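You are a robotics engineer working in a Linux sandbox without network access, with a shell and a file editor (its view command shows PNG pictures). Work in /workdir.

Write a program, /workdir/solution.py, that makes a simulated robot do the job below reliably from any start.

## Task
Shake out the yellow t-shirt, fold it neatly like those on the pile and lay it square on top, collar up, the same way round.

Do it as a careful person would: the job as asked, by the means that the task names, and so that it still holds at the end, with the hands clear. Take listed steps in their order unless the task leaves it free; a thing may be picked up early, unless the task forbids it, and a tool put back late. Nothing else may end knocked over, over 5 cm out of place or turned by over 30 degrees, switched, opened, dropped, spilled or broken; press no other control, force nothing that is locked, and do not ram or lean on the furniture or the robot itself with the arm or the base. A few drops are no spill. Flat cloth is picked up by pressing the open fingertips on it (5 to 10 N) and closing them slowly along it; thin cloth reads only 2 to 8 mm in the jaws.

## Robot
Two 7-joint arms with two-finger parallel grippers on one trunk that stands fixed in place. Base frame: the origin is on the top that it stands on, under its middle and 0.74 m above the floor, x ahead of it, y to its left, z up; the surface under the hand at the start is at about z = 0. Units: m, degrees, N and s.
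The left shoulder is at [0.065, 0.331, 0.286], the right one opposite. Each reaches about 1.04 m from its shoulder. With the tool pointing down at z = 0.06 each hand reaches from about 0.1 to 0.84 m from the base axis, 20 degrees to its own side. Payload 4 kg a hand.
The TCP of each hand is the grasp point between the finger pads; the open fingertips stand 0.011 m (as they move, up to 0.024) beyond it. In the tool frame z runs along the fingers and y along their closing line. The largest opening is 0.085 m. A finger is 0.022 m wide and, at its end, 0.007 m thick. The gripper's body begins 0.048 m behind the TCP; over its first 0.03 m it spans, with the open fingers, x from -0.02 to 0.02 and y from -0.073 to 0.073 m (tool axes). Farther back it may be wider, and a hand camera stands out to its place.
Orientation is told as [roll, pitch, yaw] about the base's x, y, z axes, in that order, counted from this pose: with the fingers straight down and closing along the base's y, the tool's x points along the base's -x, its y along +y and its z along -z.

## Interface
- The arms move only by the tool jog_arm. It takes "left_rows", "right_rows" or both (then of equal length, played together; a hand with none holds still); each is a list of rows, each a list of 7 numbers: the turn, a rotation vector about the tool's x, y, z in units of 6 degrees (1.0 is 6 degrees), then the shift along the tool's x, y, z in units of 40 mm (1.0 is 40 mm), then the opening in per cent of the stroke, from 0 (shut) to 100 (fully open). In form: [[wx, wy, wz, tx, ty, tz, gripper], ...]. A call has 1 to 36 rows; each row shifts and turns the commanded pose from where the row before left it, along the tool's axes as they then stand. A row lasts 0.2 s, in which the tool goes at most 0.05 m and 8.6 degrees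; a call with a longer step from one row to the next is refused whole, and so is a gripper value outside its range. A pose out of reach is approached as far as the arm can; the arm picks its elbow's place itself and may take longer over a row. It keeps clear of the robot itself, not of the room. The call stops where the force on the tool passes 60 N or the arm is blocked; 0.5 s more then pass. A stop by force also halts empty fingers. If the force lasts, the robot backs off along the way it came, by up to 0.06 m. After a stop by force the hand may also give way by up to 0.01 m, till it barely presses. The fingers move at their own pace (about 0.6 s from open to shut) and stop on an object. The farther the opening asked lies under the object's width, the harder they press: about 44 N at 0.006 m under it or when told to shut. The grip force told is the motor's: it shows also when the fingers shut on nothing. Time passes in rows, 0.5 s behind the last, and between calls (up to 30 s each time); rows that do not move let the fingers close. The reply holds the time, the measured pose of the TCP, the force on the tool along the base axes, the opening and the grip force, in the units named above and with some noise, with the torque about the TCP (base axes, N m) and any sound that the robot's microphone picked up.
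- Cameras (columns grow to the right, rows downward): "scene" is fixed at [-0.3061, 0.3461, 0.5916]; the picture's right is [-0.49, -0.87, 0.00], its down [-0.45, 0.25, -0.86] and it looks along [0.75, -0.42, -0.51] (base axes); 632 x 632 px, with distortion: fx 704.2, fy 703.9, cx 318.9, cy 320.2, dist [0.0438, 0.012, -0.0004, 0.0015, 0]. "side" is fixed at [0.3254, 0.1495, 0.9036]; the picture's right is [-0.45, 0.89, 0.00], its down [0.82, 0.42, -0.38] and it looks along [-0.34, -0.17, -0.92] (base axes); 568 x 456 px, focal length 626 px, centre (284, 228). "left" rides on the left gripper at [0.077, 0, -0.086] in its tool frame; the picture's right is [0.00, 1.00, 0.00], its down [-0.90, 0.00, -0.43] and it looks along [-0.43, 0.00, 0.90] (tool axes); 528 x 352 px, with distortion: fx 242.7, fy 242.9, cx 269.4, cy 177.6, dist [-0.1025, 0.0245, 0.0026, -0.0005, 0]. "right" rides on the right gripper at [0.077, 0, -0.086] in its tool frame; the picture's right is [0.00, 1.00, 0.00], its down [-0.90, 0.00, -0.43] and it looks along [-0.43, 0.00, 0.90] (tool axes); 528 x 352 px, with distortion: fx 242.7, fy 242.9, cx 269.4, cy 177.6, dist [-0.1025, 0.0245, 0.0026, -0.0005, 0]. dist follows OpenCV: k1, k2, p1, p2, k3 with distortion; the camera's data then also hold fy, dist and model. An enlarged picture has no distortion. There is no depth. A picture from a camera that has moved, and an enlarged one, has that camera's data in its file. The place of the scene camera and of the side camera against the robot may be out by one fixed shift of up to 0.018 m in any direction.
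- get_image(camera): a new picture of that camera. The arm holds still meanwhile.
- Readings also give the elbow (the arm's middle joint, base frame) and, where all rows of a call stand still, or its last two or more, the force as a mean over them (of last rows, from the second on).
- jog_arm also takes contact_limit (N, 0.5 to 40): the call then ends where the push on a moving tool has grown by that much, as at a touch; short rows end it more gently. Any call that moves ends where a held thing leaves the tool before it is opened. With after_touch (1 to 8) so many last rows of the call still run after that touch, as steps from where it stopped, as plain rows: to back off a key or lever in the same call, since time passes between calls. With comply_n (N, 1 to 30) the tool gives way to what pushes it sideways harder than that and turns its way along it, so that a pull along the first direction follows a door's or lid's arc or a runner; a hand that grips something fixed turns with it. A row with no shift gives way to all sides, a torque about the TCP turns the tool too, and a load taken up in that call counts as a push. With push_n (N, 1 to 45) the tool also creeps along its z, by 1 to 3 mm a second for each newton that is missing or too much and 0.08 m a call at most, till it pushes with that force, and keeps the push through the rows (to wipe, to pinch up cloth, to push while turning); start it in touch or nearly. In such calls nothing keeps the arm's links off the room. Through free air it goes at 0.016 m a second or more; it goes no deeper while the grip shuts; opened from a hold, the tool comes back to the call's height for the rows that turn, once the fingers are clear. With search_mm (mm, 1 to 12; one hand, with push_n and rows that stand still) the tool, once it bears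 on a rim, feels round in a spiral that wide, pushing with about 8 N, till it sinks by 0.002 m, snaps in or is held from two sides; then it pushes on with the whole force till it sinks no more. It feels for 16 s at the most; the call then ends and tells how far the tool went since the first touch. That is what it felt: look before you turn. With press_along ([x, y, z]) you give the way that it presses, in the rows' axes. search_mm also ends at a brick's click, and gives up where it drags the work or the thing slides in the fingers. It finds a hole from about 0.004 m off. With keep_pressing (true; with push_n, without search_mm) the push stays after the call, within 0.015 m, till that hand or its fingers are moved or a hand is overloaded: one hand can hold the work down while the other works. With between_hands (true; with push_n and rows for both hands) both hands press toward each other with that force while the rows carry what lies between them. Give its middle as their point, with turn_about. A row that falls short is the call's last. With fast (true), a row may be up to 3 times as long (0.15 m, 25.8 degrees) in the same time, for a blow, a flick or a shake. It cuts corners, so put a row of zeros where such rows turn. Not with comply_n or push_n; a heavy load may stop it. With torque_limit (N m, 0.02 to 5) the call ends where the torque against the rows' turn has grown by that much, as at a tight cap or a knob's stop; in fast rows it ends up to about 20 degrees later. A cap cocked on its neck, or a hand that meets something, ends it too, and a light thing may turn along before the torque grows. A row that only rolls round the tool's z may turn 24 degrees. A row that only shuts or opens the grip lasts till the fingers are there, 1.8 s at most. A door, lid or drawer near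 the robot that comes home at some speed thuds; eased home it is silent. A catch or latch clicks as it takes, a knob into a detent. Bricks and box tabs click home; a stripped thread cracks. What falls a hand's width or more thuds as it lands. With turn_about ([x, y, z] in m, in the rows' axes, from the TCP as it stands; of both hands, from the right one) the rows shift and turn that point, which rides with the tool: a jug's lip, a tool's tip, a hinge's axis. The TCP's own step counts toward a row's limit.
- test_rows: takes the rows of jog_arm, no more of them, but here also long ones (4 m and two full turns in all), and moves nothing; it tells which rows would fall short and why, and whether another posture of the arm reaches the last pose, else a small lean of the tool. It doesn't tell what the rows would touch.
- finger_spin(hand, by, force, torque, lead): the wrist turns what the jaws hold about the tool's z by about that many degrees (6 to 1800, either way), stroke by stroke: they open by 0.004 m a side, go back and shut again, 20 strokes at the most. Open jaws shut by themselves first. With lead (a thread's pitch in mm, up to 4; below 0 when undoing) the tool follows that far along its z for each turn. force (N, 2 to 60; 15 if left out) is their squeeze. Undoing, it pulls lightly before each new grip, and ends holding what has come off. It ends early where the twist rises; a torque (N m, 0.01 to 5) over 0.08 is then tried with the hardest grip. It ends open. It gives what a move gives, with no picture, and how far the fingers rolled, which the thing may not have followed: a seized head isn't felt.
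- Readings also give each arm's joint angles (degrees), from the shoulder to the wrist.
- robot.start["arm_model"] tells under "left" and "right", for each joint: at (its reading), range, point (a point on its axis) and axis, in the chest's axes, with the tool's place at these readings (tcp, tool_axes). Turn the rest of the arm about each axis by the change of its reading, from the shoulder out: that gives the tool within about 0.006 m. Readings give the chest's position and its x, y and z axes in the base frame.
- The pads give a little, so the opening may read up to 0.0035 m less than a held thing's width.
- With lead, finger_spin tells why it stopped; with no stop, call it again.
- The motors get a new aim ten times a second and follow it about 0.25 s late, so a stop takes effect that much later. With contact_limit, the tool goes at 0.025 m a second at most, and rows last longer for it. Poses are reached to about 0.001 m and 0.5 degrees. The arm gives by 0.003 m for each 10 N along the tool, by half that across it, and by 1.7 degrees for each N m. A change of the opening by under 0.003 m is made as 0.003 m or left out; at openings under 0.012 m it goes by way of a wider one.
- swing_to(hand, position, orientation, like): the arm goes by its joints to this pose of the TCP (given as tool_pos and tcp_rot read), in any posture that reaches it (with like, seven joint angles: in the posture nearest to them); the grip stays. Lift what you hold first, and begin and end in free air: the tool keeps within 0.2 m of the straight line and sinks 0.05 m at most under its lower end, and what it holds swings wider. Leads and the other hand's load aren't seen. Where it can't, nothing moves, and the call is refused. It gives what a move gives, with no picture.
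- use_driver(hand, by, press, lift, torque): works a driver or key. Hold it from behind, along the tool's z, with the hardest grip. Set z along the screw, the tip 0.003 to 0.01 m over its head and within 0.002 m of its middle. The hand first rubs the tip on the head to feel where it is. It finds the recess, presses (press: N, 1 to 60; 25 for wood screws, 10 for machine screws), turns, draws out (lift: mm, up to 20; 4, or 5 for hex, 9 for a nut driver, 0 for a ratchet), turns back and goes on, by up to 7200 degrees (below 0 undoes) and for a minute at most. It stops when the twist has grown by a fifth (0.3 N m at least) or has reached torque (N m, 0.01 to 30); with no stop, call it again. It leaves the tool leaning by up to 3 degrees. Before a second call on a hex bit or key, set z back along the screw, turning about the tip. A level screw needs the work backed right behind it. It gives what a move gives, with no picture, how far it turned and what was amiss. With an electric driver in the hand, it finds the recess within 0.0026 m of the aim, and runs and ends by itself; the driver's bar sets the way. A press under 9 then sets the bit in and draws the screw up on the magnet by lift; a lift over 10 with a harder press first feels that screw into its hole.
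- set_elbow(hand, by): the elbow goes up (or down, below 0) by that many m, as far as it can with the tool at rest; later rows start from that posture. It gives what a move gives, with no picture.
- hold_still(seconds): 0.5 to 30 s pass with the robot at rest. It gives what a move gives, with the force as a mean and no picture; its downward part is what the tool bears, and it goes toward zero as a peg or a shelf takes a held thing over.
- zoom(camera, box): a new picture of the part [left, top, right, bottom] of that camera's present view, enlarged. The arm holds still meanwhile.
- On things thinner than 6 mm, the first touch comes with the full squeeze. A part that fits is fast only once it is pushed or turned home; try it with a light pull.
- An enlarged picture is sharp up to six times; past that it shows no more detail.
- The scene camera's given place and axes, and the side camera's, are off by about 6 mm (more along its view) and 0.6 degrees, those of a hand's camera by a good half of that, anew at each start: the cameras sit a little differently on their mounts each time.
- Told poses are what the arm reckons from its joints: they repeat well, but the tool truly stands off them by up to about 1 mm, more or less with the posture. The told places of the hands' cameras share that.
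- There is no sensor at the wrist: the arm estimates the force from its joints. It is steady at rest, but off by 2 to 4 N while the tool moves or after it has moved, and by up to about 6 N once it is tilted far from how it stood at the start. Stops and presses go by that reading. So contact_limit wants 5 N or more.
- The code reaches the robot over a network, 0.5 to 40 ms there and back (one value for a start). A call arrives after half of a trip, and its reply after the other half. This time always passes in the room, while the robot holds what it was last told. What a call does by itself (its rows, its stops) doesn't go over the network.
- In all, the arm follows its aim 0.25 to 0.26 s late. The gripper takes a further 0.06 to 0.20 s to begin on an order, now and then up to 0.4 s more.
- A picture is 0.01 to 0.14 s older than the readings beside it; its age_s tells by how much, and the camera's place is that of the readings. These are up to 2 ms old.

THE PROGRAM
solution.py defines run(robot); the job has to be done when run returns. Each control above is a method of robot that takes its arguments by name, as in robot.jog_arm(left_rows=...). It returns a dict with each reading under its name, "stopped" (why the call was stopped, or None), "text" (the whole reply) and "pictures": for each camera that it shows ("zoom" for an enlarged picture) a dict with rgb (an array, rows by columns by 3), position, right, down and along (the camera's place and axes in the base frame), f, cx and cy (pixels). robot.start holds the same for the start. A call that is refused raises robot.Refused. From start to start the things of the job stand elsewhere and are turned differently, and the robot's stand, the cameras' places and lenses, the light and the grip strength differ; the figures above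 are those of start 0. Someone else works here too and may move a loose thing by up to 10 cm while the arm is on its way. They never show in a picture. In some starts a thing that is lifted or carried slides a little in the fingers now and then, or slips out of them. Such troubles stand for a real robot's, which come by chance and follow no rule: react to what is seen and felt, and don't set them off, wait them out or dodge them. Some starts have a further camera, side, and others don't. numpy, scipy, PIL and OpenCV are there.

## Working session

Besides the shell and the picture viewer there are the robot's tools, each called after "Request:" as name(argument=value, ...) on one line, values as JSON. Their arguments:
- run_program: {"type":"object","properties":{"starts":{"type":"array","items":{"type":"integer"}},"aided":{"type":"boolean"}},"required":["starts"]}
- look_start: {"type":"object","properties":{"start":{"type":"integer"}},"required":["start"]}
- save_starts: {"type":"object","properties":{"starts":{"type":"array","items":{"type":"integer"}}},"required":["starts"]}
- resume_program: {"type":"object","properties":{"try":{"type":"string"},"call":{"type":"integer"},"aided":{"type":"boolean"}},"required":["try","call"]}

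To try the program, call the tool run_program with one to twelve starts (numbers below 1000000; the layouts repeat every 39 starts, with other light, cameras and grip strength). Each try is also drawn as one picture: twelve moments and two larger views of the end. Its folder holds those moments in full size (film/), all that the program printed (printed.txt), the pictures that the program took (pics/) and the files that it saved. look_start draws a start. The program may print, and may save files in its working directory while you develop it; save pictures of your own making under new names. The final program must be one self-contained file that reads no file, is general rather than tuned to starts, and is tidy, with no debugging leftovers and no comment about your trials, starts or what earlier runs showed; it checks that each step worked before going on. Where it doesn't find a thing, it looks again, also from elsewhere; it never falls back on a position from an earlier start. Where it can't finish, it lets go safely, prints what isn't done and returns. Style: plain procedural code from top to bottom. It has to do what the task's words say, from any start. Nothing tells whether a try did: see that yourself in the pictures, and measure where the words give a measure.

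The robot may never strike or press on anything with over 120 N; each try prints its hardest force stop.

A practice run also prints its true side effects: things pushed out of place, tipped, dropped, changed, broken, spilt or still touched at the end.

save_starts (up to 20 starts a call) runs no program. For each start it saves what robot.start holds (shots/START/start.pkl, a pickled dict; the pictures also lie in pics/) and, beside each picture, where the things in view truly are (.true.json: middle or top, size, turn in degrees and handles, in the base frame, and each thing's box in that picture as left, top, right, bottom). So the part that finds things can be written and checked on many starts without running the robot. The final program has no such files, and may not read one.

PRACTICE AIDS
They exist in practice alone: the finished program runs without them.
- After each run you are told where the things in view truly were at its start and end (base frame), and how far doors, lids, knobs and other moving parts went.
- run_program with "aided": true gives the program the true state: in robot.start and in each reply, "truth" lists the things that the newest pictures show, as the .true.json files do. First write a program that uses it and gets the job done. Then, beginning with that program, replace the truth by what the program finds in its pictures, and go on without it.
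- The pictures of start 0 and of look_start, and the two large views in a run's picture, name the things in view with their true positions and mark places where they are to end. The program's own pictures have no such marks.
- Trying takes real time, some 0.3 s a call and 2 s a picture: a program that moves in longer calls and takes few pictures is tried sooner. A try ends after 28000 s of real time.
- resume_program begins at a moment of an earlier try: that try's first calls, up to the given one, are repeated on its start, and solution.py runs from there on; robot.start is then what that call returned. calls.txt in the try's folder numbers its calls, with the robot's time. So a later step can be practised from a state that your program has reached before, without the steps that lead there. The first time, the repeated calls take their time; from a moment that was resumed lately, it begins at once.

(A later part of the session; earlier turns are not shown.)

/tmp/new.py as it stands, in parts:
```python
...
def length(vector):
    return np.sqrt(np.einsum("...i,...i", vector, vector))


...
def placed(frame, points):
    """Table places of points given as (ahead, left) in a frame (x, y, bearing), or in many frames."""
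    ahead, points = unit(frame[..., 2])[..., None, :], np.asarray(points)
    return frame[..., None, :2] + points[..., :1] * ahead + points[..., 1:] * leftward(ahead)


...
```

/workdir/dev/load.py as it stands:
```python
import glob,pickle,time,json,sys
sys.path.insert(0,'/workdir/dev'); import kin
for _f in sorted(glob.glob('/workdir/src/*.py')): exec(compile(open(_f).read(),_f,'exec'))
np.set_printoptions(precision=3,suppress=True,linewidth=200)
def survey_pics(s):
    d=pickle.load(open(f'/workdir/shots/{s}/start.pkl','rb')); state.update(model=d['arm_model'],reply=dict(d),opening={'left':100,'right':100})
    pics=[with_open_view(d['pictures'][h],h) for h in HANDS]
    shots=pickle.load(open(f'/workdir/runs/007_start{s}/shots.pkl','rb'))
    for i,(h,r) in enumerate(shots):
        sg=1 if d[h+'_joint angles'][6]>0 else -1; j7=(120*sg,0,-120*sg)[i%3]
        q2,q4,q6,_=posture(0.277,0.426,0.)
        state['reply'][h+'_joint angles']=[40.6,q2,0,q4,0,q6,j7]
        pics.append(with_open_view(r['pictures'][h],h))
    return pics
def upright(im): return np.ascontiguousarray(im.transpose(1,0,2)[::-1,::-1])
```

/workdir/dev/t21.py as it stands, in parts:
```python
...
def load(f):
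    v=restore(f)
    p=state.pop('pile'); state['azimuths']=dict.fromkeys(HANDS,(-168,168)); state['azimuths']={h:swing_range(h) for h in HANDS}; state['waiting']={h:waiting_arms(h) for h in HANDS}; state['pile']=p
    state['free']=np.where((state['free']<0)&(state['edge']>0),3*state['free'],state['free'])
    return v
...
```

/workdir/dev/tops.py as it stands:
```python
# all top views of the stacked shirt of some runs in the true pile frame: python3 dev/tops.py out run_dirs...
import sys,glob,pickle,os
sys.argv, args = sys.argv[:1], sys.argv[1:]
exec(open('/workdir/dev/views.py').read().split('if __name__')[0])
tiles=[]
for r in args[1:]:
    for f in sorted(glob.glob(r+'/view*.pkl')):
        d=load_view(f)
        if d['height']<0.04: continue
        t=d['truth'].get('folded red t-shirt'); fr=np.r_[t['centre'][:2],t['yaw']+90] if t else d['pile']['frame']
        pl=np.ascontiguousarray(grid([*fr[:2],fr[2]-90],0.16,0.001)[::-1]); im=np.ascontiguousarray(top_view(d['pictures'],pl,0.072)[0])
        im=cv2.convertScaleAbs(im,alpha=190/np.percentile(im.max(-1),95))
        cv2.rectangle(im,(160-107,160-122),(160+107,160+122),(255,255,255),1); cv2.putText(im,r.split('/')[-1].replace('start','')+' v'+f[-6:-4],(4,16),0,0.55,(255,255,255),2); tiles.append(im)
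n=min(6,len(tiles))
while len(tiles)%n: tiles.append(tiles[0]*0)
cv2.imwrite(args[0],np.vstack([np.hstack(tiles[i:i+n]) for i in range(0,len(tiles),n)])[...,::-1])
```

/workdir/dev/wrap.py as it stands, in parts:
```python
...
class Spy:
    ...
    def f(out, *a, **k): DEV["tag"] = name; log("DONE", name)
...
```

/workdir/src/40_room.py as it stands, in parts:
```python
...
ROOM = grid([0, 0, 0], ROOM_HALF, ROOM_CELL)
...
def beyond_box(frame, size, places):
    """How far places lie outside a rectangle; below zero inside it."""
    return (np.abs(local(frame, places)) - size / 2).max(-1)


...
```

```bash
cd /workdir; sed -n '/DONE fold_hem/,/not done/p' runs/032_start183/log.txt | cut -c1-230; sed -n '/DONE fold_hem/,/not done/p' runs/032_start165/log.txt | cut -c1-230;  sed -n '/DONE fold_hem/,/not done/p' runs/032_start159/log.txt | cut -c1-430; cat dev/pics.py
```

```text
  459 2372 #164 DONE fold_hem
  465 2378 #166 swing left
  465 2379 #167 VIEW 10 fold_hem 1 area 0.054 ([[0.567, -0.084], [0.6, 0.008], [0.506, 0.058], [0.535, -0.021]], [0.63, -0.038, 0.002], 0.31, 0.039)
  465 2379 #167 fit [[0.0, -0.098], [1.0, 0.098]] [  0.284   0.046 -17.559] 0.128
  465 2379 #167 fit [[0.215, -0.098], [1.0, 0.098]] [ 0.168 -0.011 -2.359] 0.018
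  474 2388 #170 mark 0.006
  474 2388 #170 mark 0.019
  474 2388 #170 pile {'frame': array([ -0.224,  -0.052, -90.   ]), 'size': array([0.228, 0.204]), 'height': np.float64(0.05826752976663175)} {'centre': [-0.22, -0.047, 0.052], 'yaw': -180.0}
  474 2388 #170 sides [ 0.211 -0.109  0.455  0.109] size [0.244 0.218]
  474 2392 #170 NO ROOM carry_plan
  474 2392 #170 sides [-0.455 -0.109 -0.211  0.109] size [0.244 0.218]
  474 2393 #170 plan carry_plan [0.01 0.   0.   0.   0.   0.   0.   0.   0.   0.   0.   0.   0.   0.   0.   0.   0.   0.   0.   0.   0.   0.   0.   0.   0.   0.   0.   0.01 0.01]
  474 2394 #170 plan carry_plan [0.01 0.   0.   0.   0.   0.   0.   0.01 0.   0.   0.   0.   0.   0.   0.   0.   0.   0.   0.   0.   0.   0.   0.   0.   0.   0.   0.   0.01 0.01]
  493 2418 #174 swing left
  500 2444 #177 closed l[  0.561  -0.028   0.004 267.639] F[0.7, 0.3, 3.9] w6.0/6 e0.02
  500 2444 #177 pinched l[  0.561  -0.028   0.004 267.639] F[0.7, 0.3, 3.9] w6.0/6 e0.02
  518 2618 #182 release l[-0.224 -0.112  0.084  0.32 ] F[-0.1, -0.2, 1.7] w3.6/29 e0.01
  520 2647 #183 NO ROOM stroke
  520 2647 #183 PRINT a stroke is left out: the arms have no room for the next step
  520 2648 #183 plan stroke [0.   0.01 0.01 0.01 0.   0.   0.  ]
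  529 2693 #185 plan stroke [0.   0.01 0.01 0.01 0.01 0.01 0.  ]
  536 2723 #187 DONE stack
  538 2733 #189 VIEW 11 stack 1 area 0.040 ([[-0.163, -0.085], [-0.274, -0.112], [-0.315, -0.03], [-0.221, -0.143]], [-0.236, -0.129, 0.077], 0.23, 0.125)
  538 2733 #189 sides [-0.106 -0.108  0.11   0.088] size [0.216 0.196]
  538 2733 #189 print None
  538 2733 #189 PRINT not done: the collar does not show in the middle on top
  568 3060 #203 DONE fold_hem
  578 3077 #207 swing left
  580 3079 #208 swing right
  580 3080 #209 VIEW 12 fold_hem 2 area 0.052 ([[0.209, 0.198], [0.138, 0.106], [0.174, 0.053], [0.204, 0.118]], [0.139, 0.157, 0.002], 0.3, 0.042)
  580 3080 #209 fit [[0.0, -0.099], [1.0, 0.099]] [  0.452   0.003 156.255] 0.127
  580 3080 #209 fit [[0.215, -0.099], [1.0, 0.099]] [  0.501  -0.124 140.395] 0.020
  586 3089 #211 swing right
  594 3100 #213 swing right
  594 3100 #214 mark 0.021
  594 3100 #214 mark 0.008
  594 3100 #214 pile {'frame': array([ -0.154,  -0.437, -45.   ]), 'size': array([0.231, 0.208]), 'height': np.float64(0.0554000365540811)} {'centre': [-0.158, -0.436, 0.052], 'yaw': -135.0}
  594 3100 #214 sides [ 0.214 -0.111  0.455  0.109] size [0.241 0.22 ]
  594 3103 #214 NO ROOM carry_plan
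  594 3103 #214 sides [-0.455 -0.109 -0.214  0.111] size [0.241 0.22 ]
  594 3106 #214 NO ROOM carry_plan
  594 3106 #214 PRINT trying again: the arms have no room for the next step
  594 3106 #214 let go l[  0.137   0.145   0.46  147.498] F[0.3, 0.2, 0.4] w85.0/0 e0.00 r[  -0.146   -0.488    0.42  -182.4  ] F[0.9, -1.4, -1.4] w85.0/0 e0.01
  605 3123 #218 VIEW 13 again 1 area 0.050 ([[0.209, 0.198], [0.138, 0.106], [0.174, 0.053], [0.204, 0.118]], [0.139, 0.157, 0.002], 0.3, 0.042)
  605 3123 #218 fit [[0.215, -0.099], [1.0, 0.099]] [  0.495  -0.13  139.195] 0.022
  608 3127 #220 mark 0.024
  608 3127 #220 mark 0.009
  608 3127 #220 pile {'frame': array([ -0.154,  -0.437, -45.   ]), 'size': array([0.231, 0.208]), 'height': np.float64(0.0554000365540811)} {'centre': [-0.158, -0.436, 0.052], 'yaw': -135.0}
  608 3127 #220 sides [ 0.215 -0.105  0.449  0.106] size [0.235 0.211]
  608 3130 #220 NO ROOM carry_plan
  608 3130 #220 sides [-0.449 -0.106 -0.215  0.105] size [0.235 0.211]
  608 3131 #220 plan carry_plan [0.01 0.   0.   0.   0.   0.   0.   0.   0.   0.   0.   0.   0.   0.   0.01 0.01 0.01 0.01 0.01 0.01 0.01 0.01 0.01 0.01 0.01 0.01 0.01 0.01 0.01]
  608 3132 #220 plan carry_plan [0.   0.   0.   0.   0.   0.   0.   0.   0.   0.   0.   0.   0.   0.   0.   0.01 0.01 0.01 0.01 0.01 0.01 0.01 0.01 0.01 0.01 0.01 0.01 0.01 0.  ]
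  618 3145 #222 swing right
  626 3155 #224 swing right
  629 3199 #226 closed l[ 0.201  0.123  0.005 49.102] F[-0.8, 3.3, 18.1] w9.0/8 e0.01
  629 3199 #226 pinched l[ 0.201  0.123  0.005 49.102] F[-0.8, 3.3, 18.1] w9.0/8 e0.01
  636 3266 #228 swing left
  641 3307 #229 REFUSED swing_to it found no way there; nothing moved
  641 3307 #229 swing left
  646 3354 #230 release l[-0.116 -0.477  0.082 44.958] F[-0.9, 1.7, 2.0] w3.5/16 e0.04
  648 3376 #231 REFUSED swing_to it found no way there; nothing moved
  648 3376 #231 swing left
  648 3376 #231 plan stroke [0.   0.   0.   0.   0.   0.   0.01]
  657 3398 #233 swing left
  663 3407 #235 swing right
  670 3416 #237 swing right
  674 3437 #238 plan stroke [0. 0. 0. 0. 0. 0. 0.]
  680 3445 #240 swing right
  684 3462 #241 plan stroke [0. 0. 0. 0. 0. 0. 0.]
  690 3471 #243 swing right
  693 3494 #244 DONE stack
  700 3505 #248 VIEW 14 stack 2 area 0.047 ([[-0.125, -0.325], [-0.183, -0.382], [-0.2, -0.459], [-0.138, -0.457]], [-0.1, -0.513, 0.064], 0.27, 0.106)
  700 3505 #248 sides [-0.16  -0.1    0.094  0.088] size [0.253 0.188]
  700 3505 #248 print [-0.211 -0.41 ]
  700 3505 #248 PRINT not done: the shirt does not lie square on the pile
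  505 2703 #185 DONE fold_hem
  512 2709 #187 swing left
  517 2715 #190 swing left
  517 2716 #191 VIEW 11 fold_hem 2 area 0.051 ([[0.483, 0.374], [0.412, 0.42], [0.322, 0.333], [0.483, 0.32]], [0.48, 0.414, 0.002], 0.29, 0.04)
  517 2716 #191 fit [[0.0, -0.099], [1.0, 0.099]] [ 0.238  0.157 44.728] 0.120
  517 2716 #191 fit [[0.215, -0.099], [1.0, 0.099]] [ 0.214  0.038 56.608] 0.016
  524 2723 #193 swing left
  528 2726 #194 swing right
  530 2731 #197 mark 0.022
  530 2731 #197 mark 0.005
  530 2731 #197 pile {'frame': array([ -0.122,  -0.188, -45.   ]), 'size': array([0.233, 0.209]), 'height': np.float64(0.05630095039914911)} {'centre': [-0.123, -0.189, 0.052], 'yaw': -135.0}
  530 2731 #197 sides [ 0.21  -0.103  0.456  0.102] size [0.246 0.205]
  530 2735 #197 NO ROOM carry_plan
  530 2735 #197 sides [-0.456 -0.102 -0.21   0.103] size [0.246 0.205]
  530 2737 #197 plan carry_plan [0.01 0.   0.04 0.04 0.04 0.04 0.04 0.04 0.   0.   0.   0.   0.   0.   0.   0.   0.   0.   0.   0.01 0.01 0.   0.   0.   0.01 0.01 0.01 0.01 0.01]
  530 2737 #197 plan carry_plan [0.01 0.   0.04 0.04 0.04 0.04 0.04 0.04 0.   0.   0.   0.   0.   0.   0.   0.   0.   0.   0.   0.   0.01 0.01 0.   0.   0.01 0.01 0.01 0.01 0.01]
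  540 2747 #199 swing left
  546 2754 #201 swing left
  549 2784 #203 closed l[  0.433   0.366   0.006 326.374] F[-1.1, -0.9, 14.6] w5.9/28 e0.01
  549 2784 #203 pinched l[  0.433   0.366   0.006 326.374] F[-1.1, -0.9, 14.6] w5.9/28 e0.01
  568 3005 #208 swing left
  568 3030 #209 TEXT jog_arm left hand out of reach, approached as far as the arm can: row 8 (row 8: the arm would meet the robot's body; short by 0.007 m and 3.0 degrees) | left joints allow a turn about the tool's z of: [10.0, -210.0] l[-0.1966, -0.1035, 0.2468] q[121.1, 17.8, -9.0, 101.9, 22.8, 43.5, -8.5] r[-0.3452, -0.2216, 0.4307] q[157.0, 15.6, -12.0, 65.8, 3.5, 99.0, -108.2]
  570 3031 #209 REFUSED swing_to it found no way there; nothing moved
  570 3031 #209 swing left
  570 3039 #210 TEXT jog_arm left hand out of reach, approached as far as the arm can: row 1 (row 1: the arm would meet the robot's body; short by 0.015 m and 8.0 degrees) | left joints allow a turn about the tool's z of: [10.0, -210.0] l[-0.1967, -0.1034, 0.2471] q[121.2, 17.8, -9.0, 101.9, 22.9, 43.5, -8.6] r[-0.3451, -0.2216, 0.4309] q[157.0, 15.6, -12.0, 65.8, 3.5, 99.0, -108.2]
  570 3039 #210 PRINT trying again: the left hand did not get to its place
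  570 3039 #210 let go l[-0.197 -0.113  0.225 44.927] F[0.0, -0.1, 1.5] w4.7/24 e0.02 r[  -0.345   -0.222    0.42  -120.2  ] F[-0.5, 2.2, -1.8] w85.3/0 e0.02
  572 3056 #211 plan lay_in_line [0. 0. 0. 0. 0. 0. 0. 0.]
  572 3106 #212 TEXT jog_arm left hand out of reach, approached as far as the arm can: row 1 (row 1: the arm would meet the robot's body; short by 0.008 m and 0.0 degrees) | left joints allow a turn about the tool's z of: [20.0, -50.0] l[-0.1966, -0.1035, 0.2641] q[154.3, 17.7, 34.6, 101.1, 0.9, 43.8, 11.7] r[-0.3457, -0.2218, 0.4508] q[157.2, 16.2, -12.2, 61.3, 3.8, 102.9, -108.3]
  576 3107 #212 REFUSED swing_to it found no way there; nothing moved
  576 3107 #212 swing left
  576 3119 #213 TEXT jog_arm left hand out of reach, approached as far as the arm can: row 1 (row 1: the arm would meet the robot's body; short by 0.036 m and 0.0 degrees) | left joints allow a turn about the tool's z of: [20.0, -50.0] | right joints allow a turn about the tool's z of: [70.0, -310.0] l[-0.1968, -0.1034, 0.2638] q[154.3, 17.7, 34.5, 101.2, 0.9, 43.8, 11.6] r[-0.3458, -0.2218, 0.4507] q[157.2, 16.2, -12.2, 61.3,
  586 3200 #214 swing left
  597 3336 #218 release l[  0.322   0.489   0.028 170.   ] F[0.4, -2.3, 1.0] w4.7/24 e0.04
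  602 3358 #220 swing left
  602 3358 #220 DONE lay_in_line
  607 3366 #222 swing left
  607 3367 #223 VIEW 12 lay_in_line 1 area 0.035 ([[0.251, 0.51], [0.384, 0.477], [0.37, 0.338], [0.227, 0.457]], [0.309, 0.49, 0.019], 0.22, 0.08)
  607 3367 #223 fit [[0.215, -0.099], [1.0, 0.099]] [ 0.204  0.098 71.408] 0.050
  607 3367 #223 PRINT not done: the shirt could not be folded and stacked
# the hand pictures of runs side by side: python3 dev/pics.py out run_dirs...
import sys,glob
from PIL import Image, ImageOps
rows=[[f for f in sorted(glob.glob(r+'/pics/*.png')) if 'scene' not in f][-3:] for r in sys.argv[2:]]
W=Image.new('RGB',(528*3,352*len(rows)))
for j,fs in enumerate(rows):
    for i,f in enumerate(fs):
        im=ImageOps.autocontrast(Image.open(f).convert('RGB'),preserve_tone=True)
        if i==2:
            import numpy as np
            a=np.array(im).astype(int); y,x=np.nonzero((a[...,0]>100)&(a[...,2]<0.45*a[...,1])&(a[...,1]>0.65*a[...,0])); cx,cy=np.median(x),np.median(y)
            im=im.crop((cx-132,cy-88,cx+132,cy+88)).resize((528,352),Image.LANCZOS)
        im.thumbnail((528,352)); W.paste(im,(528*i,352*j))
W.save(sys.argv[1])
```

```bash
cd /workdir; cat > dev/maps.py <<'E'
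exec(open('/workdir/dev/load.py').read())
from PIL import Image, ImageDraw
ims=[]
for r in sys.argv[2:]:
    d=pickle.load(open(sorted(glob.glob(r+'/view*.pkl'))[0],'rb')); room=d['room']; p=d['pile']
    im=np.zeros(room['edge'].shape+(3,),np.uint8)+60
    im[room['wall']<0]=(200,190,170); im[room['edge']>0]=(90,110,160); im[(room['free']<0)&(room['edge']>0)]=0
    im[beyond_box(p['frame'],p['size'],ROOM)<0]=(200,40,40)
    im[length(ROOM-placed(p['frame'],[[0.1,0]])[0])<0.025]=255
    fr,c=d['keep']['flat places']; f=fr[c.argmin()]
    im[(np.abs(beyond_box(np.r_[placed(f,[[0.235,0]])[0],f[2]],np.array([0.47,0.34]),ROOM))<0.006)]=(255,220,0)
    im[length(ROOM-placed(f,[[0.47,0]])[0])<0.025]=(255,220,0)
    im=Image.fromarray(upright(im)[20:230,30:230]).resize((400,420),Image.NEAREST); ImageDraw.Draw(im).text((4,4),r[5:]+' L%d c%.2f'%(int(r.split('start')[-1])%39,c.min())); ims.append(im)
W=Image.new('RGB',(400*4,420*((len(ims)+3)//4)))
for i,im in enumerate(ims): W.paste(im,(400*(i%4),420*(i//4)))
W.save(sys.argv[1])
E
python3 dev/maps.py v/a.png runs/032_start{159,165,183,179,156,186} runs/031_start{129,135}
```

```text
(no output)
```

View /workdir/v/a.png

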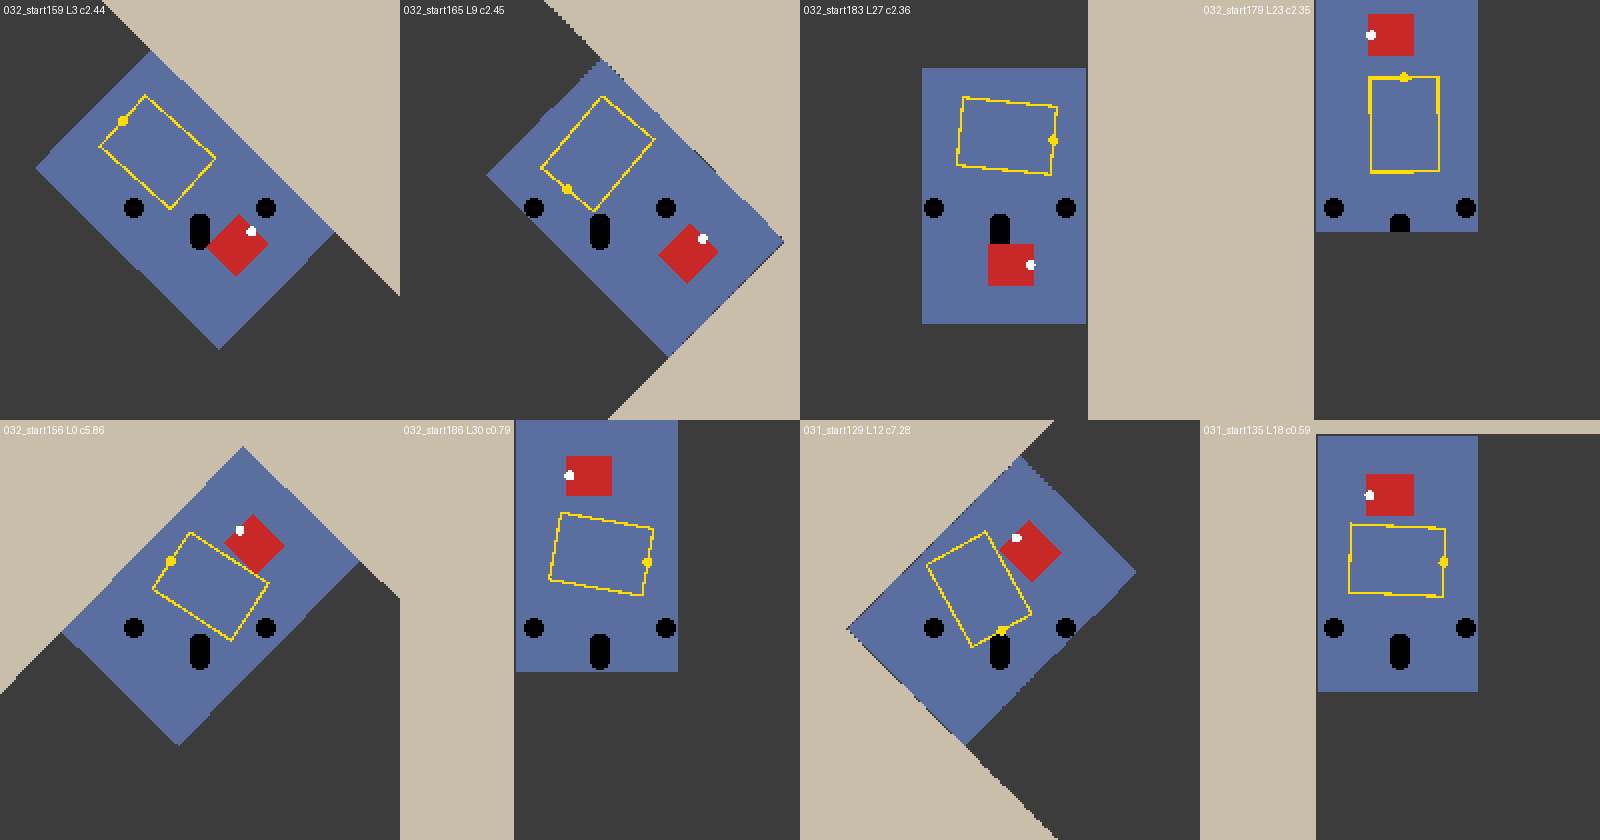

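```bash
cd /workdir; ls -d runs/02[4-9]* runs/030* | tr '\n' ' '; ls dev old; for d in runs/02[4-9]_* runs/030_*; do echo "$d $(head -1 $d/calls.txt | cut -c1-60) $(grep -c . $d/log.txt) $(grep -E 'pinched|release' $d/log.txt | tail -2 | grep -oE 'w[0-9.]+/[0-9]+' | tr '\n' ' ')"; done
```

```text
runs/024_start4 runs/025_start4 runs/026_start4 runs/027_start4 runs/028_start4 runs/029_start4 runs/030_start4 dev:
b1.py
b2.py
b3.py
b4.py
b5.py
b6.py
base.py
c1.py
counter.txt
e1.py
e2.py
e3.py
e4.py
e5.py
e6.py
e7.py
ed.py
ends.py
fitik.py
force.py
geo.py
h1.py
h2.py
h3.py
h4.py
h5.py
judge.py
kin.py
load.py
maps.py
mock.py
mocks.sh
mont.py
o1.py
o10.py
o11.py
o2.py
o3.py
o4.py
o5.py
o6.py
o7.py
o8.py
o9.py
p1.py
p2.py
pics.py
s1.py
s2.py
sheet.py
sol_survey.py
t1.py
t10.py
t11.py
t12.py
t13.py
t14.py
t15.py
t16.py
t17.py
t18.py
t19.py
t2.py
t20.py
t21.py
t22.py
t3.py
t4.py
t5.py
t6.py
t7.py
t8.py
t9.py
tops.py
variants.txt
views.py
why.py
wrap.py
wrap_why.py

old:
60_handle.py
70_fold.py
src_013
src_015
src_023
src_030
src_031
src_031a
src_032
runs/024_start4 1 2.6 s swing_to 15 w11.7/8 w6.4/17 
runs/025_start4 1 2.6 s swing_to 15 w7.7/27 w7.3/25 
runs/026_start4 1 2.6 s swing_to 16 w4.0/30 w4.0/29 
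runs/027_start4 1 2.6 s swing_to 15 w6.8/19 w5.9/17 
runs/028_start4 1 2.6 s swing_to 18 w7.3/17 w6.4/16 
runs/029_start4 1 2.6 s swing_to 18 w12.3/8 w6.4/24 
runs/030_start4 1 2.6 s swing_to 108 w6.8/19 w6.4/18 
```

```bash
cd /workdir; python3 dev/tops.py v/a.png runs/02[4-9]_start4 runs/030_start4; for i in 1 2 3 4 5 6 7; do echo "== e$i"; grep -vE "^\s*$" dev/e$i.py | head -12 | cut -c1-170; done | head -90
```

```text
== e1
def run(robot):
    init(robot); show('start')
    print(robot.start.keys(), type(robot.start.get('truth')))
    r=move(right=([0.35,-0.37,0.25],rot(0,25,0)),left=([0.45,0.078,0.30],rot(0,25,0))); show('look'); print(r['text'], r.keys(), r.get('pictures',{}).keys())
    pic('right'); show('pic'); 
    r=robot.zoom(camera='right',box=[132,88,396,264]); print(r['text']); print({k:(v.shape if k=='rgb' else v) for k,v in r['pictures']['zoom'].items()})
    pic('left')
    r=robot.zoom(camera='left',box=[176,110,352,228]);show('zoom')
    print(robot.test_rows(left_rows=[[0,0,0,-20,0,0,100]])['text'])
    move(left=([0.389,0.078,0.15],rot()))
    move(left=([0.389,0.078,0.05],rot()),step=0.02); show('down')
    grip('left',0); show('shut')
== e2
def run(robot):
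    init(robot); show('start'); print(os.getcwd(), time.strftime('%H:%M:%S'))
    c=np.array(tee()['centre']); var=0 if c[1]<0.1 else 1 if c[1]<0.14 else 2
    play({'left':down('left',[0.36,0.2,0.35]),'right':down('right',[0.36,-0.2,0.35])},fast=True); show('turned')
    pic('left'); pic('right')
    if var==0:
        play({'right':down('right',[0.5,-0.12,0.035])})
        for g in (100,80,60,40,20,0):
            play({'right':K((None,None,0.034),g=g),'n':3})
            play({'right':K((None,None,-0.01))},contact_limit=8); show('touch %d'%g,['right'])
            play({'right':K(),'n':8},push_n=7); show('push',['right'])
        play({'right':K((None,None,0.03),g=60),'n':3}); show('up',['right'])
== e3
def own():
    pic('left'); pic('right'); t=tee(); return np.array(t['own_corners'])[:,:2],np.array(t['centre'])[:2],np.array(t['neck'])[:2]
def nrm(v): return np.asarray(v)/np.linalg.norm(v)
def perp(v): return np.array([-v[1],v[0]])
def shake(hs,d,times=2):
    p={h:AIM[h][:3].copy() for h in hs}
    play(*[{h:K(p[h]+k*np.array(d),AIM[h][3:5].copy()) for h in hs} for k in [1,-1]*times+[0]],fast=True)
def stretch(yc,lim=5):
    w=np.linalg.norm(AIM['left'][:2]-AIM['right'][:2])
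    u=nrm(AIM['left'][:2]-AIM['right'][:2])
    play({h:K((*(AIM[h][:2]+SG[h]*u*0.09),None)) for h in H},contact_limit=lim); show('stretched')
    print('   gap',w,'->',np.linalg.norm(AIM['left'][:2]-AIM['right'][:2]))
== e4
def run(robot):
    init(robot); shots=[]
    for h in H:
        s=1 if robot.start[h+'_joint angles'][6]>0 else -1
        p=[0.27,SG[h]*0.15,0.45]
        for j7 in (120*s,0,-120*s):
            swing(h,p,az(h,p)+SG[h]*(180-j7))
            r=robot.get_image(camera=h); note(r); shots.append((h,r))
    pickle.dump(shots,open('shots.pkl','wb'))
    f=open('log.txt','w')
    def q(tag): print(tag,S['r']['t'],np.round(S['r']['right_joint angles']),measured('right',AIM['right'][5]),file=f)
    q('a'); swing('right',[0.3,-0.15,0.4]); q('swing')
== e5
def dev_run(robot):
    state.update(robot=robot, reply=robot.start, model=robot.start["arm_model"], opening=dict.fromkeys(HANDS, 100.0))
    pictures = survey(); map_table(pictures); find_pile(pictures)
    mid = np.array([0.4, -0.02])
    for across, yl, yr in ((180, 180, -180), (180, 0, -180), (0, 180, -180), (90, 270, -90), (90, 90, -90), (90, 90, -270), (90, 180, -180)):
        P = {h: np.r_[mid + SIDE[h] * unit(across) * 0.13, 0.16, 0, 0, y, 50] for h, y in zip(HANDS, (yl, yr))}
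        try:
            travel(P)
            for gap in np.arange(0.22, 0.09, -0.012):
                Q = {h: np.r_[mid + SIDE[h] * unit(across) * gap / 2, P[h][2:]] for h in HANDS}
                move(Q); e = max(length(where(h)[:3] - Q[h][:3]) for h in HANDS); f = max(length(np.array(state["reply"][h + "_wrist_force"])) for h in HANDS)
                if e > 0.004 or f > 9: break
== e6
def carrying(frames, hang, half, turns):
    pile = state["pile"]; top = pile["height"] + 0.008
    angles = np.radians([90, 70, 50, 30, 5]); end = -pile["size"][0] / 2
    lay = placed(pile["frame"], np.c_[np.r_[end, end + hang * np.cos(angles), end + hang + 0.035], np.zeros(7)])
    heights = np.r_[0, 0.08, hang, [top + hang + 0.04] * 4, top + hang * np.sin(angles), top + 0.02]
    lift = placed(frames, [[0, 0], [-0.02, 0], [-hang / 2, 0]])
    share = np.r_[0, 0, 0, 0.25, 0.5, 0.75, np.ones(7)]
    middles = np.concatenate([lift, lift[:, -1:] + share[3:6, None] * (lay[0] - lift[:, -1:]), np.broadcast_to(lay, (len(frames), 7, 2))], 1)
    ahead = frames[:, 2:] + share * (wrapped(pile["frame"][2] - frames[:, 2:] - 180) + turns)
    return [poses(middles + side * half * unit(ahead + 90), heights, ahead) for side in (1, -1)]
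def q(h): return np.round(state["reply"][h + "_joint angles"])
def dev_run(robot):
== e7
def q(h): return np.array(state["reply"][h + "_joint angles"])
def dev_run(robot):
    state.update(robot=robot, reply=robot.start, model=robot.start["arm_model"], opening=dict.fromkeys(HANDS, 100.0), holds=[], laid=None, misses=0)
    pictures = survey(); map_table(pictures)
    rng = np.random.default_rng(START); REC = []
    class Rec:
        Refused = robot.Refused
        def __getattr__(s, n): return getattr(robot, n)
        def set_elbow(s, **k): return state["reply"]
        def jog_arm(s, **k):
            n = len(next(iter(k.values())))
```

View /workdir/v/a.png

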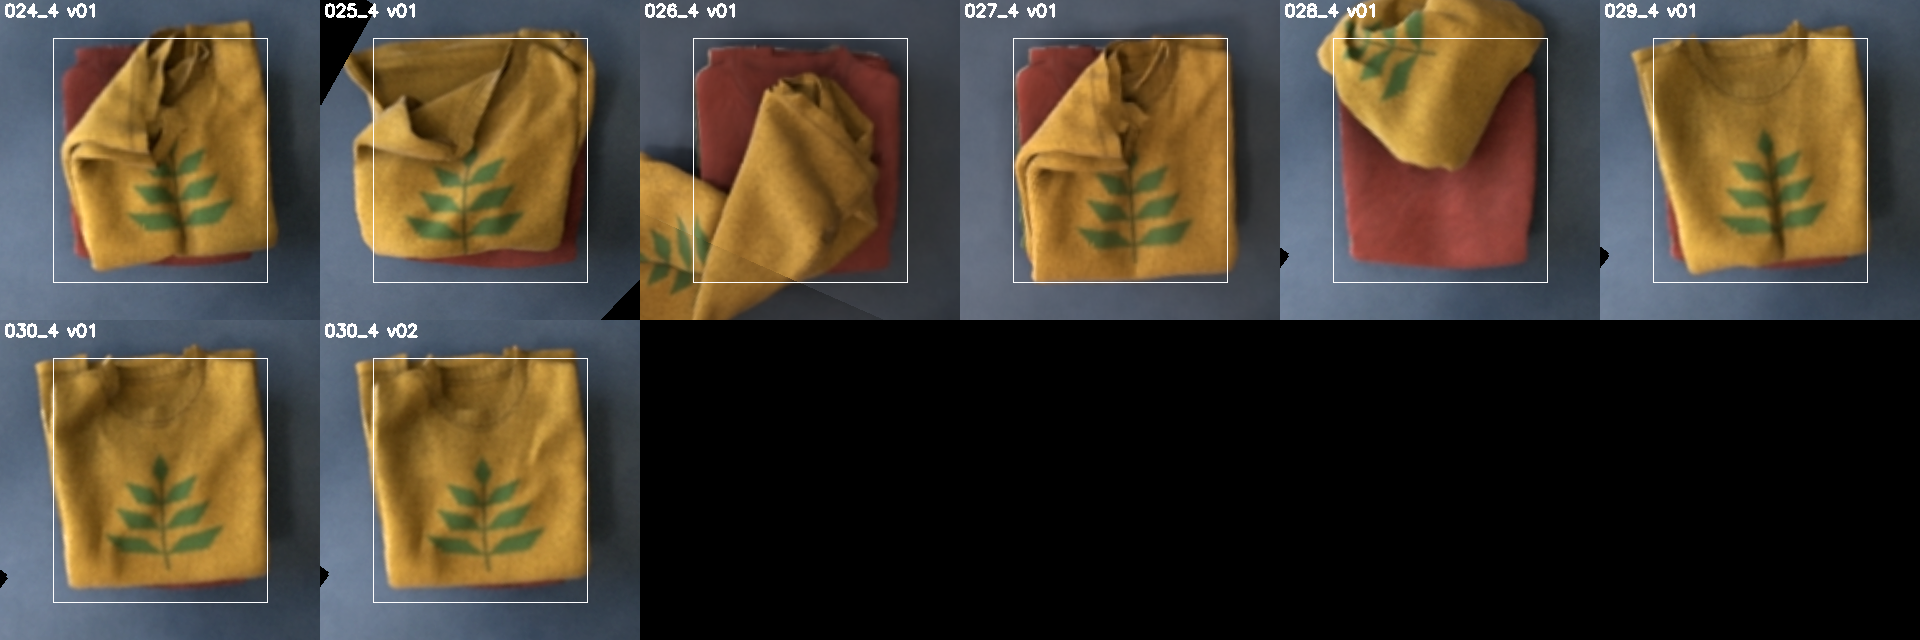

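```bash
cd /workdir; sed -n '/DONE fold_hem/,$p' runs/032_start179/log.txt | cut -c1-250; sed -n '/DONE fold_hem/,$p' runs/031_start140/log.txt | grep -E "plan|pinched|release|TEXT|VIEW" | cut -c1-250; ls runs/032_start179/film
```

```text
  438 2340 #163 DONE fold_hem
  440 2345 #165 VIEW 11 fold_hem 1 area 0.050 ([[0.685, -0.067], [0.685, 0.011], [0.653, 0.003], [0.588, -0.049]], [0.715, -0.025, 0.002], 0.29, 0.041)
  440 2345 #165 fit [[0.0, -0.1], [1.0, 0.1]] [ 0.372 -0.068 10.498] 0.130
  440 2345 #165 fit [[0.215, -0.1], [1.0, 0.1]] [ 0.262 -0.012 -1.502] 0.023
  452 2361 #171 swing left
  452 2361 #172 mark 0.020
  452 2361 #172 mark 0.013
  452 2361 #172 pile {'frame': array([ 0.923,  0.046, 90.   ]), 'size': array([0.24 , 0.208]), 'height': np.float64(0.06279663231531954)} {'centre': [0.92, 0.047, 0.052], 'yaw': 0.0}
  452 2361 #172 sides [ 0.212 -0.104  0.448  0.105] size [0.236 0.209]
  452 2363 #172 plan carry_plan [0.02 0.   0.   0.01 0.01 0.01 0.01 0.01 0.01 0.01 0.01 0.01 0.01]
  452 2364 #172 plan carry_plan [0.03 0.01 0.01 0.01 0.01 0.01 0.01 0.01 0.01 0.01 0.01 0.01 0.01]
  460 2371 #174 swing left
  461 2372 #175 swing right
  464 2401 #177 closed l[  0.527   0.058   0.006 268.589] F[-5.0, -2.6, 9.5] w8.1/28 e0.02 r[  0.522  -0.095   0.011 -91.421] F[-3.4, -1.0, 14.9] w8.9/41 e0.15
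  464 2401 #177 pinched l[  0.527   0.058   0.006 268.589] F[-5.0, -2.6, 9.5] w8.1/28 e0.02 r[  0.522  -0.095   0.011 -91.421] F[-3.4, -1.0, 14.9] w8.9/41 e0.15
  467 2458 #179 swing left
  473 2534 #181 swing left
  475 2562 #182 swing right
  478 2633 #183 release l[  1.008  -0.034   0.088 180.083] F[-2.5, 4.6, 3.5] w7.0/25 e0.05 r[   0.842   -0.033    0.091 -179.783] F[4.9, -1.1, 0.4] w7.8/37 e0.03
  483 2671 #185 swing left
  483 2671 #185 DONE stack
  486 2678 #187 VIEW 12 stack 1 area 0.054 ([[0.875, 0.122], [1.053, 0.07], [0.961, 0.106], [0.9, 0.049]], [0.936, 0.169, 0.063], 0.32, 0.102)
  486 2678 #187 sides [-0.13  -0.125  0.12   0.099] size [0.25  0.224]
  486 2678 #187 print [0.95  0.019]
  486 2678 #187 PRINT The yellow shirt lies folded on the pile.
  486 2678 #187 TRUTH {'name': 'yellow t-shirt', 'centre': [0.936, 0.027, 0.072], 'corners': [[1.024, -0.089, 0.09], [1.026, 0.152, 0.049], [0.826, 0.151, 0.076], [0.828, -0.073, 0.091]], 'top_z': 0.102, 'own_corners': [[0.875, 0.122, 0.07], [1.053, 
  486 2678 #187 END
  438 1806 #167 VIEW 9 fold_hem 1 area 0.049 ([[0.667, -0.038], [0.671, 0.03], [0.583, 0.019], [0.573, -0.068]], [0.712, -0.007, 0.002], 0.29, 0.042)
  450 1819 #173 plan carry_plan [0.02 0.   0.   0.01 0.01 0.01 0.01 0.01 0.01 0.01 0.01 0.01 0.01]
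  450 1820 #173 plan carry_plan [0.03 0.01 0.01 0.01 0.01 0.01 0.01 0.01 0.01 0.01 0.01 0.01 0.01]
  461 1860 #177 pinched l[  0.514   0.062   0.006 270.994] F[-3.0, -0.6, 10.2] w9.3/34 e0.03 r[  0.518  -0.093   0.011 -88.23 ] F[-2.7, 0.9, 12.5] w8.3/29 e0.15
  474 2000 #182 release l[  1.001  -0.036   0.09  180.226] F[-3.1, 1.6, 1.5] w8.3/32 e0.03 r[   0.835   -0.036    0.09  -179.673] F[3.3, 3.3, 1.1] w7.0/25 e0.03
  481 2040 #186 VIEW 10 stack 1 area 0.053 ([[0.871, 0.109], [1.04, 0.066], [0.987, 0.055], [0.859, 0.033]], [0.941, 0.165, 0.064], 0.32, 0.106)
00_0s.png
01_27s.png
02_52s.png
03_99s.png
04_119s.png
05_154s.png
06_191s.png
07_241s.png
08_297s.png
09_347s.png
10_432s.png
11_486s.png
```

```bash
cd /workdir; grep -E "VIEW|hem|NO ROOM|print|DONE|stretched" runs/032_start156/log.txt | cut -c1-170; python3 dev/views.py v/a.png 10 190 runs/032_start156 runs/032_start167 runs/032_start158 runs/032_start165 runs/032_start159
```

```text
   99  280 #30 VIEW 1 None 1 area 0.029 ([[0.125, 0.004], [0.208, 0.01], [0.244, -0.034], [0.097, 0.071]], [0.288, 0.085, 0.009], 0.18, 0.088)
   99  280 #30 print None
  134  683 #40 DONE lay_in_line
  142  695 #43 VIEW 2 lay_in_line 1 area 0.061 ([[0.51, -0.053], [0.558, 0.0], [0.277, -0.006], [0.433, 0.057]], [0.27, 0.199, 0.008], 0.35, 0.059)
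  142  695 #43 print None
  190  947 #59 DONE lay_in_line
  198  960 #65 VIEW 3 lay_in_line 3 area 0.054 ([[0.302, 0.134], [0.346, 0.108], [0.632, -0.012], [0.563, -0.07]], [0.58, -0.031, 0.007], 0.32, 0.058)
  198  960 #65 print None
  228 1325 #76 DONE lay_in_line
  242 1342 #83 VIEW 4 lay_in_line 3 area 0.047 ([[0.518, -0.05], [0.485, -0.006], [0.25, 0.18], [0.285, 0.119]], [0.301, 0.149, 0.006], 0.28, 0.072)
  242 1342 #83 print None
  273 1688 #90 stretched 0.412 l[  0.12    0.113   0.479 161.116] F[2.7, -3.2, 1.4] w7.2/24 e0.00 r[   0.446   -0.157    0.476 -110.581] F[-4.3, 2.5, -0.1] w4.4/34 e0.00
  284 1883 #95 DONE lay_by_tips
  292 1897 #100 VIEW 5 lay_by_tips 2 area 0.055 ([[0.444, -0.081], [0.449, -0.047], [0.259, 0.31], [0.203, 0.226]], [0.247, 0.233, 0.005], 0.32, 0.058)
  292 1897 #100 print [0.353 0.133]
  327 2169 #109 stretched 0.464 l[ 0.461 -0.185  0.48   9.61 ] F[-4.1, 2.0, 0.0] w2.0/29 e0.01 r[   0.049    0.053    0.479 -191.619] F[1.4, -2.0, -0.6] w2.3/36 e0.01
  343 2295 #116 DONE lay_by_tips
  351 2308 #121 VIEW 6 lay_by_tips 2 area 0.141 ([[0.172, 0.119], [0.039, 0.189], [0.07, -0.191], [0.532, 0.039]], [0.345, -0.17, 0.002], 0.79, 0.025)
  351 2308 #121 print [ 0.283 -0.019]
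  351 2308 #121 hem None
  384 2504 #129 stretched 0.509 l[  0.049   0.065   0.48  195.12 ] F[-0.6, 0.9, 0.6] w3.6/29 e0.00 r[  0.501  -0.196   0.48  -66.963] F[-1.1, -0.9, -0.5] w3.6/31 e0.01
  397 2626 #134 DONE lay_by_tips
  407 2643 #140 VIEW 7 lay_by_tips 2 area 0.112 ([[0.317, -0.108], [0.604, -0.027], [0.309, -0.229], [0.159, 0.251]], [0.145, 0.007, 0.002], 0.61, 0.032)
  407 2643 #140 print None
  430 2749 #145 stretched 0.507 l[ 0.405  0.18   0.477 91.508] F[-2.7, -1.7, 1.3] w3.6/38 e0.00 r[  0.146  -0.27    0.477 -79.306] F[1.1, 1.7, -0.2] w2.0/38 e0.02
  445 2895 #151 DONE lay_by_tips
  453 2960 #156 VIEW 8 lay_by_tips 2 area 0.143 ([[0.496, 0.011], [0.32, -0.269], [-0.015, -0.149], [0.238, 0.286]], [0.094, 0.097, 0.002], 0.8, 0.034)
  453 2960 #156 print None
  453 2960 #156 hem (array([ 0.323, -0.276,  0.497,  0.014]), '0.338')
  453 2963 #156 NO ROOM lay_by_hem
  495 3301 #166 stretched 0.498 l[  0.054   0.062   0.48  126.973] F[0.8, -1.5, -1.8] w3.2/38 e0.00 r[   0.496   -0.193    0.479 -301.573] F[-4.2, 2.0, -0.1] w3.6/35 e0.0
  505 3400 #171 DONE lay_by_tips
  512 3413 #175 VIEW 9 lay_by_tips 2 area 0.132 ([[0.329, -0.263], [0.058, -0.104], [0.142, 0.244], [0.594, -0.014]], [0.324, 0.035, 0.002], 0.73, 0.027)
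  512 3413 #175 print None
  512 3413 #175 hem (array([ 0.052, -0.114,  0.328, -0.27 ]), '0.317')
  512 3417 #175 NO ROOM lay_by_hem
  552 3617 #181 stretched 0.507 l[  0.105   0.124   0.477 108.479] F[1.4, -1.4, -0.8] w4.4/38 e0.03 r[   0.502   -0.21     0.478 -192.03 ] F[-2.1, 1.4, -0.4] w3.2/35 e0.0
  569 3769 #188 DONE lay_by_tips
  586 3793 #196 VIEW 10 lay_by_tips 2 area 0.131 ([[0.324, -0.262], [0.07, -0.047], [0.224, 0.282], [0.628, -0.057]], [0.363, 0.036, 0.002], 0.73, 0.026)
  586 3793 #196 print None
  586 3794 #196 hem (array([ 0.066, -0.051,  0.324, -0.259]), '0.331')
  586 3797 #196 NO ROOM lay_by_hem
  632 3965 #207 stretched 0.507 l[ 0.364  0.202  0.477 58.387] F[-2.4, -1.4, -0.2] w4.8/29 e0.01 r[  0.106  -0.249   0.48  -98.254] F[-0.1, 1.8, -0.9] w3.2/34 e0.48
  654 4133 #214 DONE lay_by_tips
  666 4145 #219 VIEW 11 lay_by_tips 2 area 0.135 ([[0.022, -0.092], [0.198, 0.194], [0.538, 0.104], [0.272, -0.358]], [0.325, -0.079, 0.002], 0.74, 0.025)
  666 4145 #219 print None
  666 4145 #219 hem (array([ 0.2  ,  0.206,  0.028, -0.09 ]), '0.342')
  666 4149 #219 NO ROOM lay_by_hem
  666 4157 #219 NO ROOM lay_by_tips
  666 4165 #219 NO ROOM lay_by_tips
  666 4175 #219 NO ROOM lay_by_tips
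```

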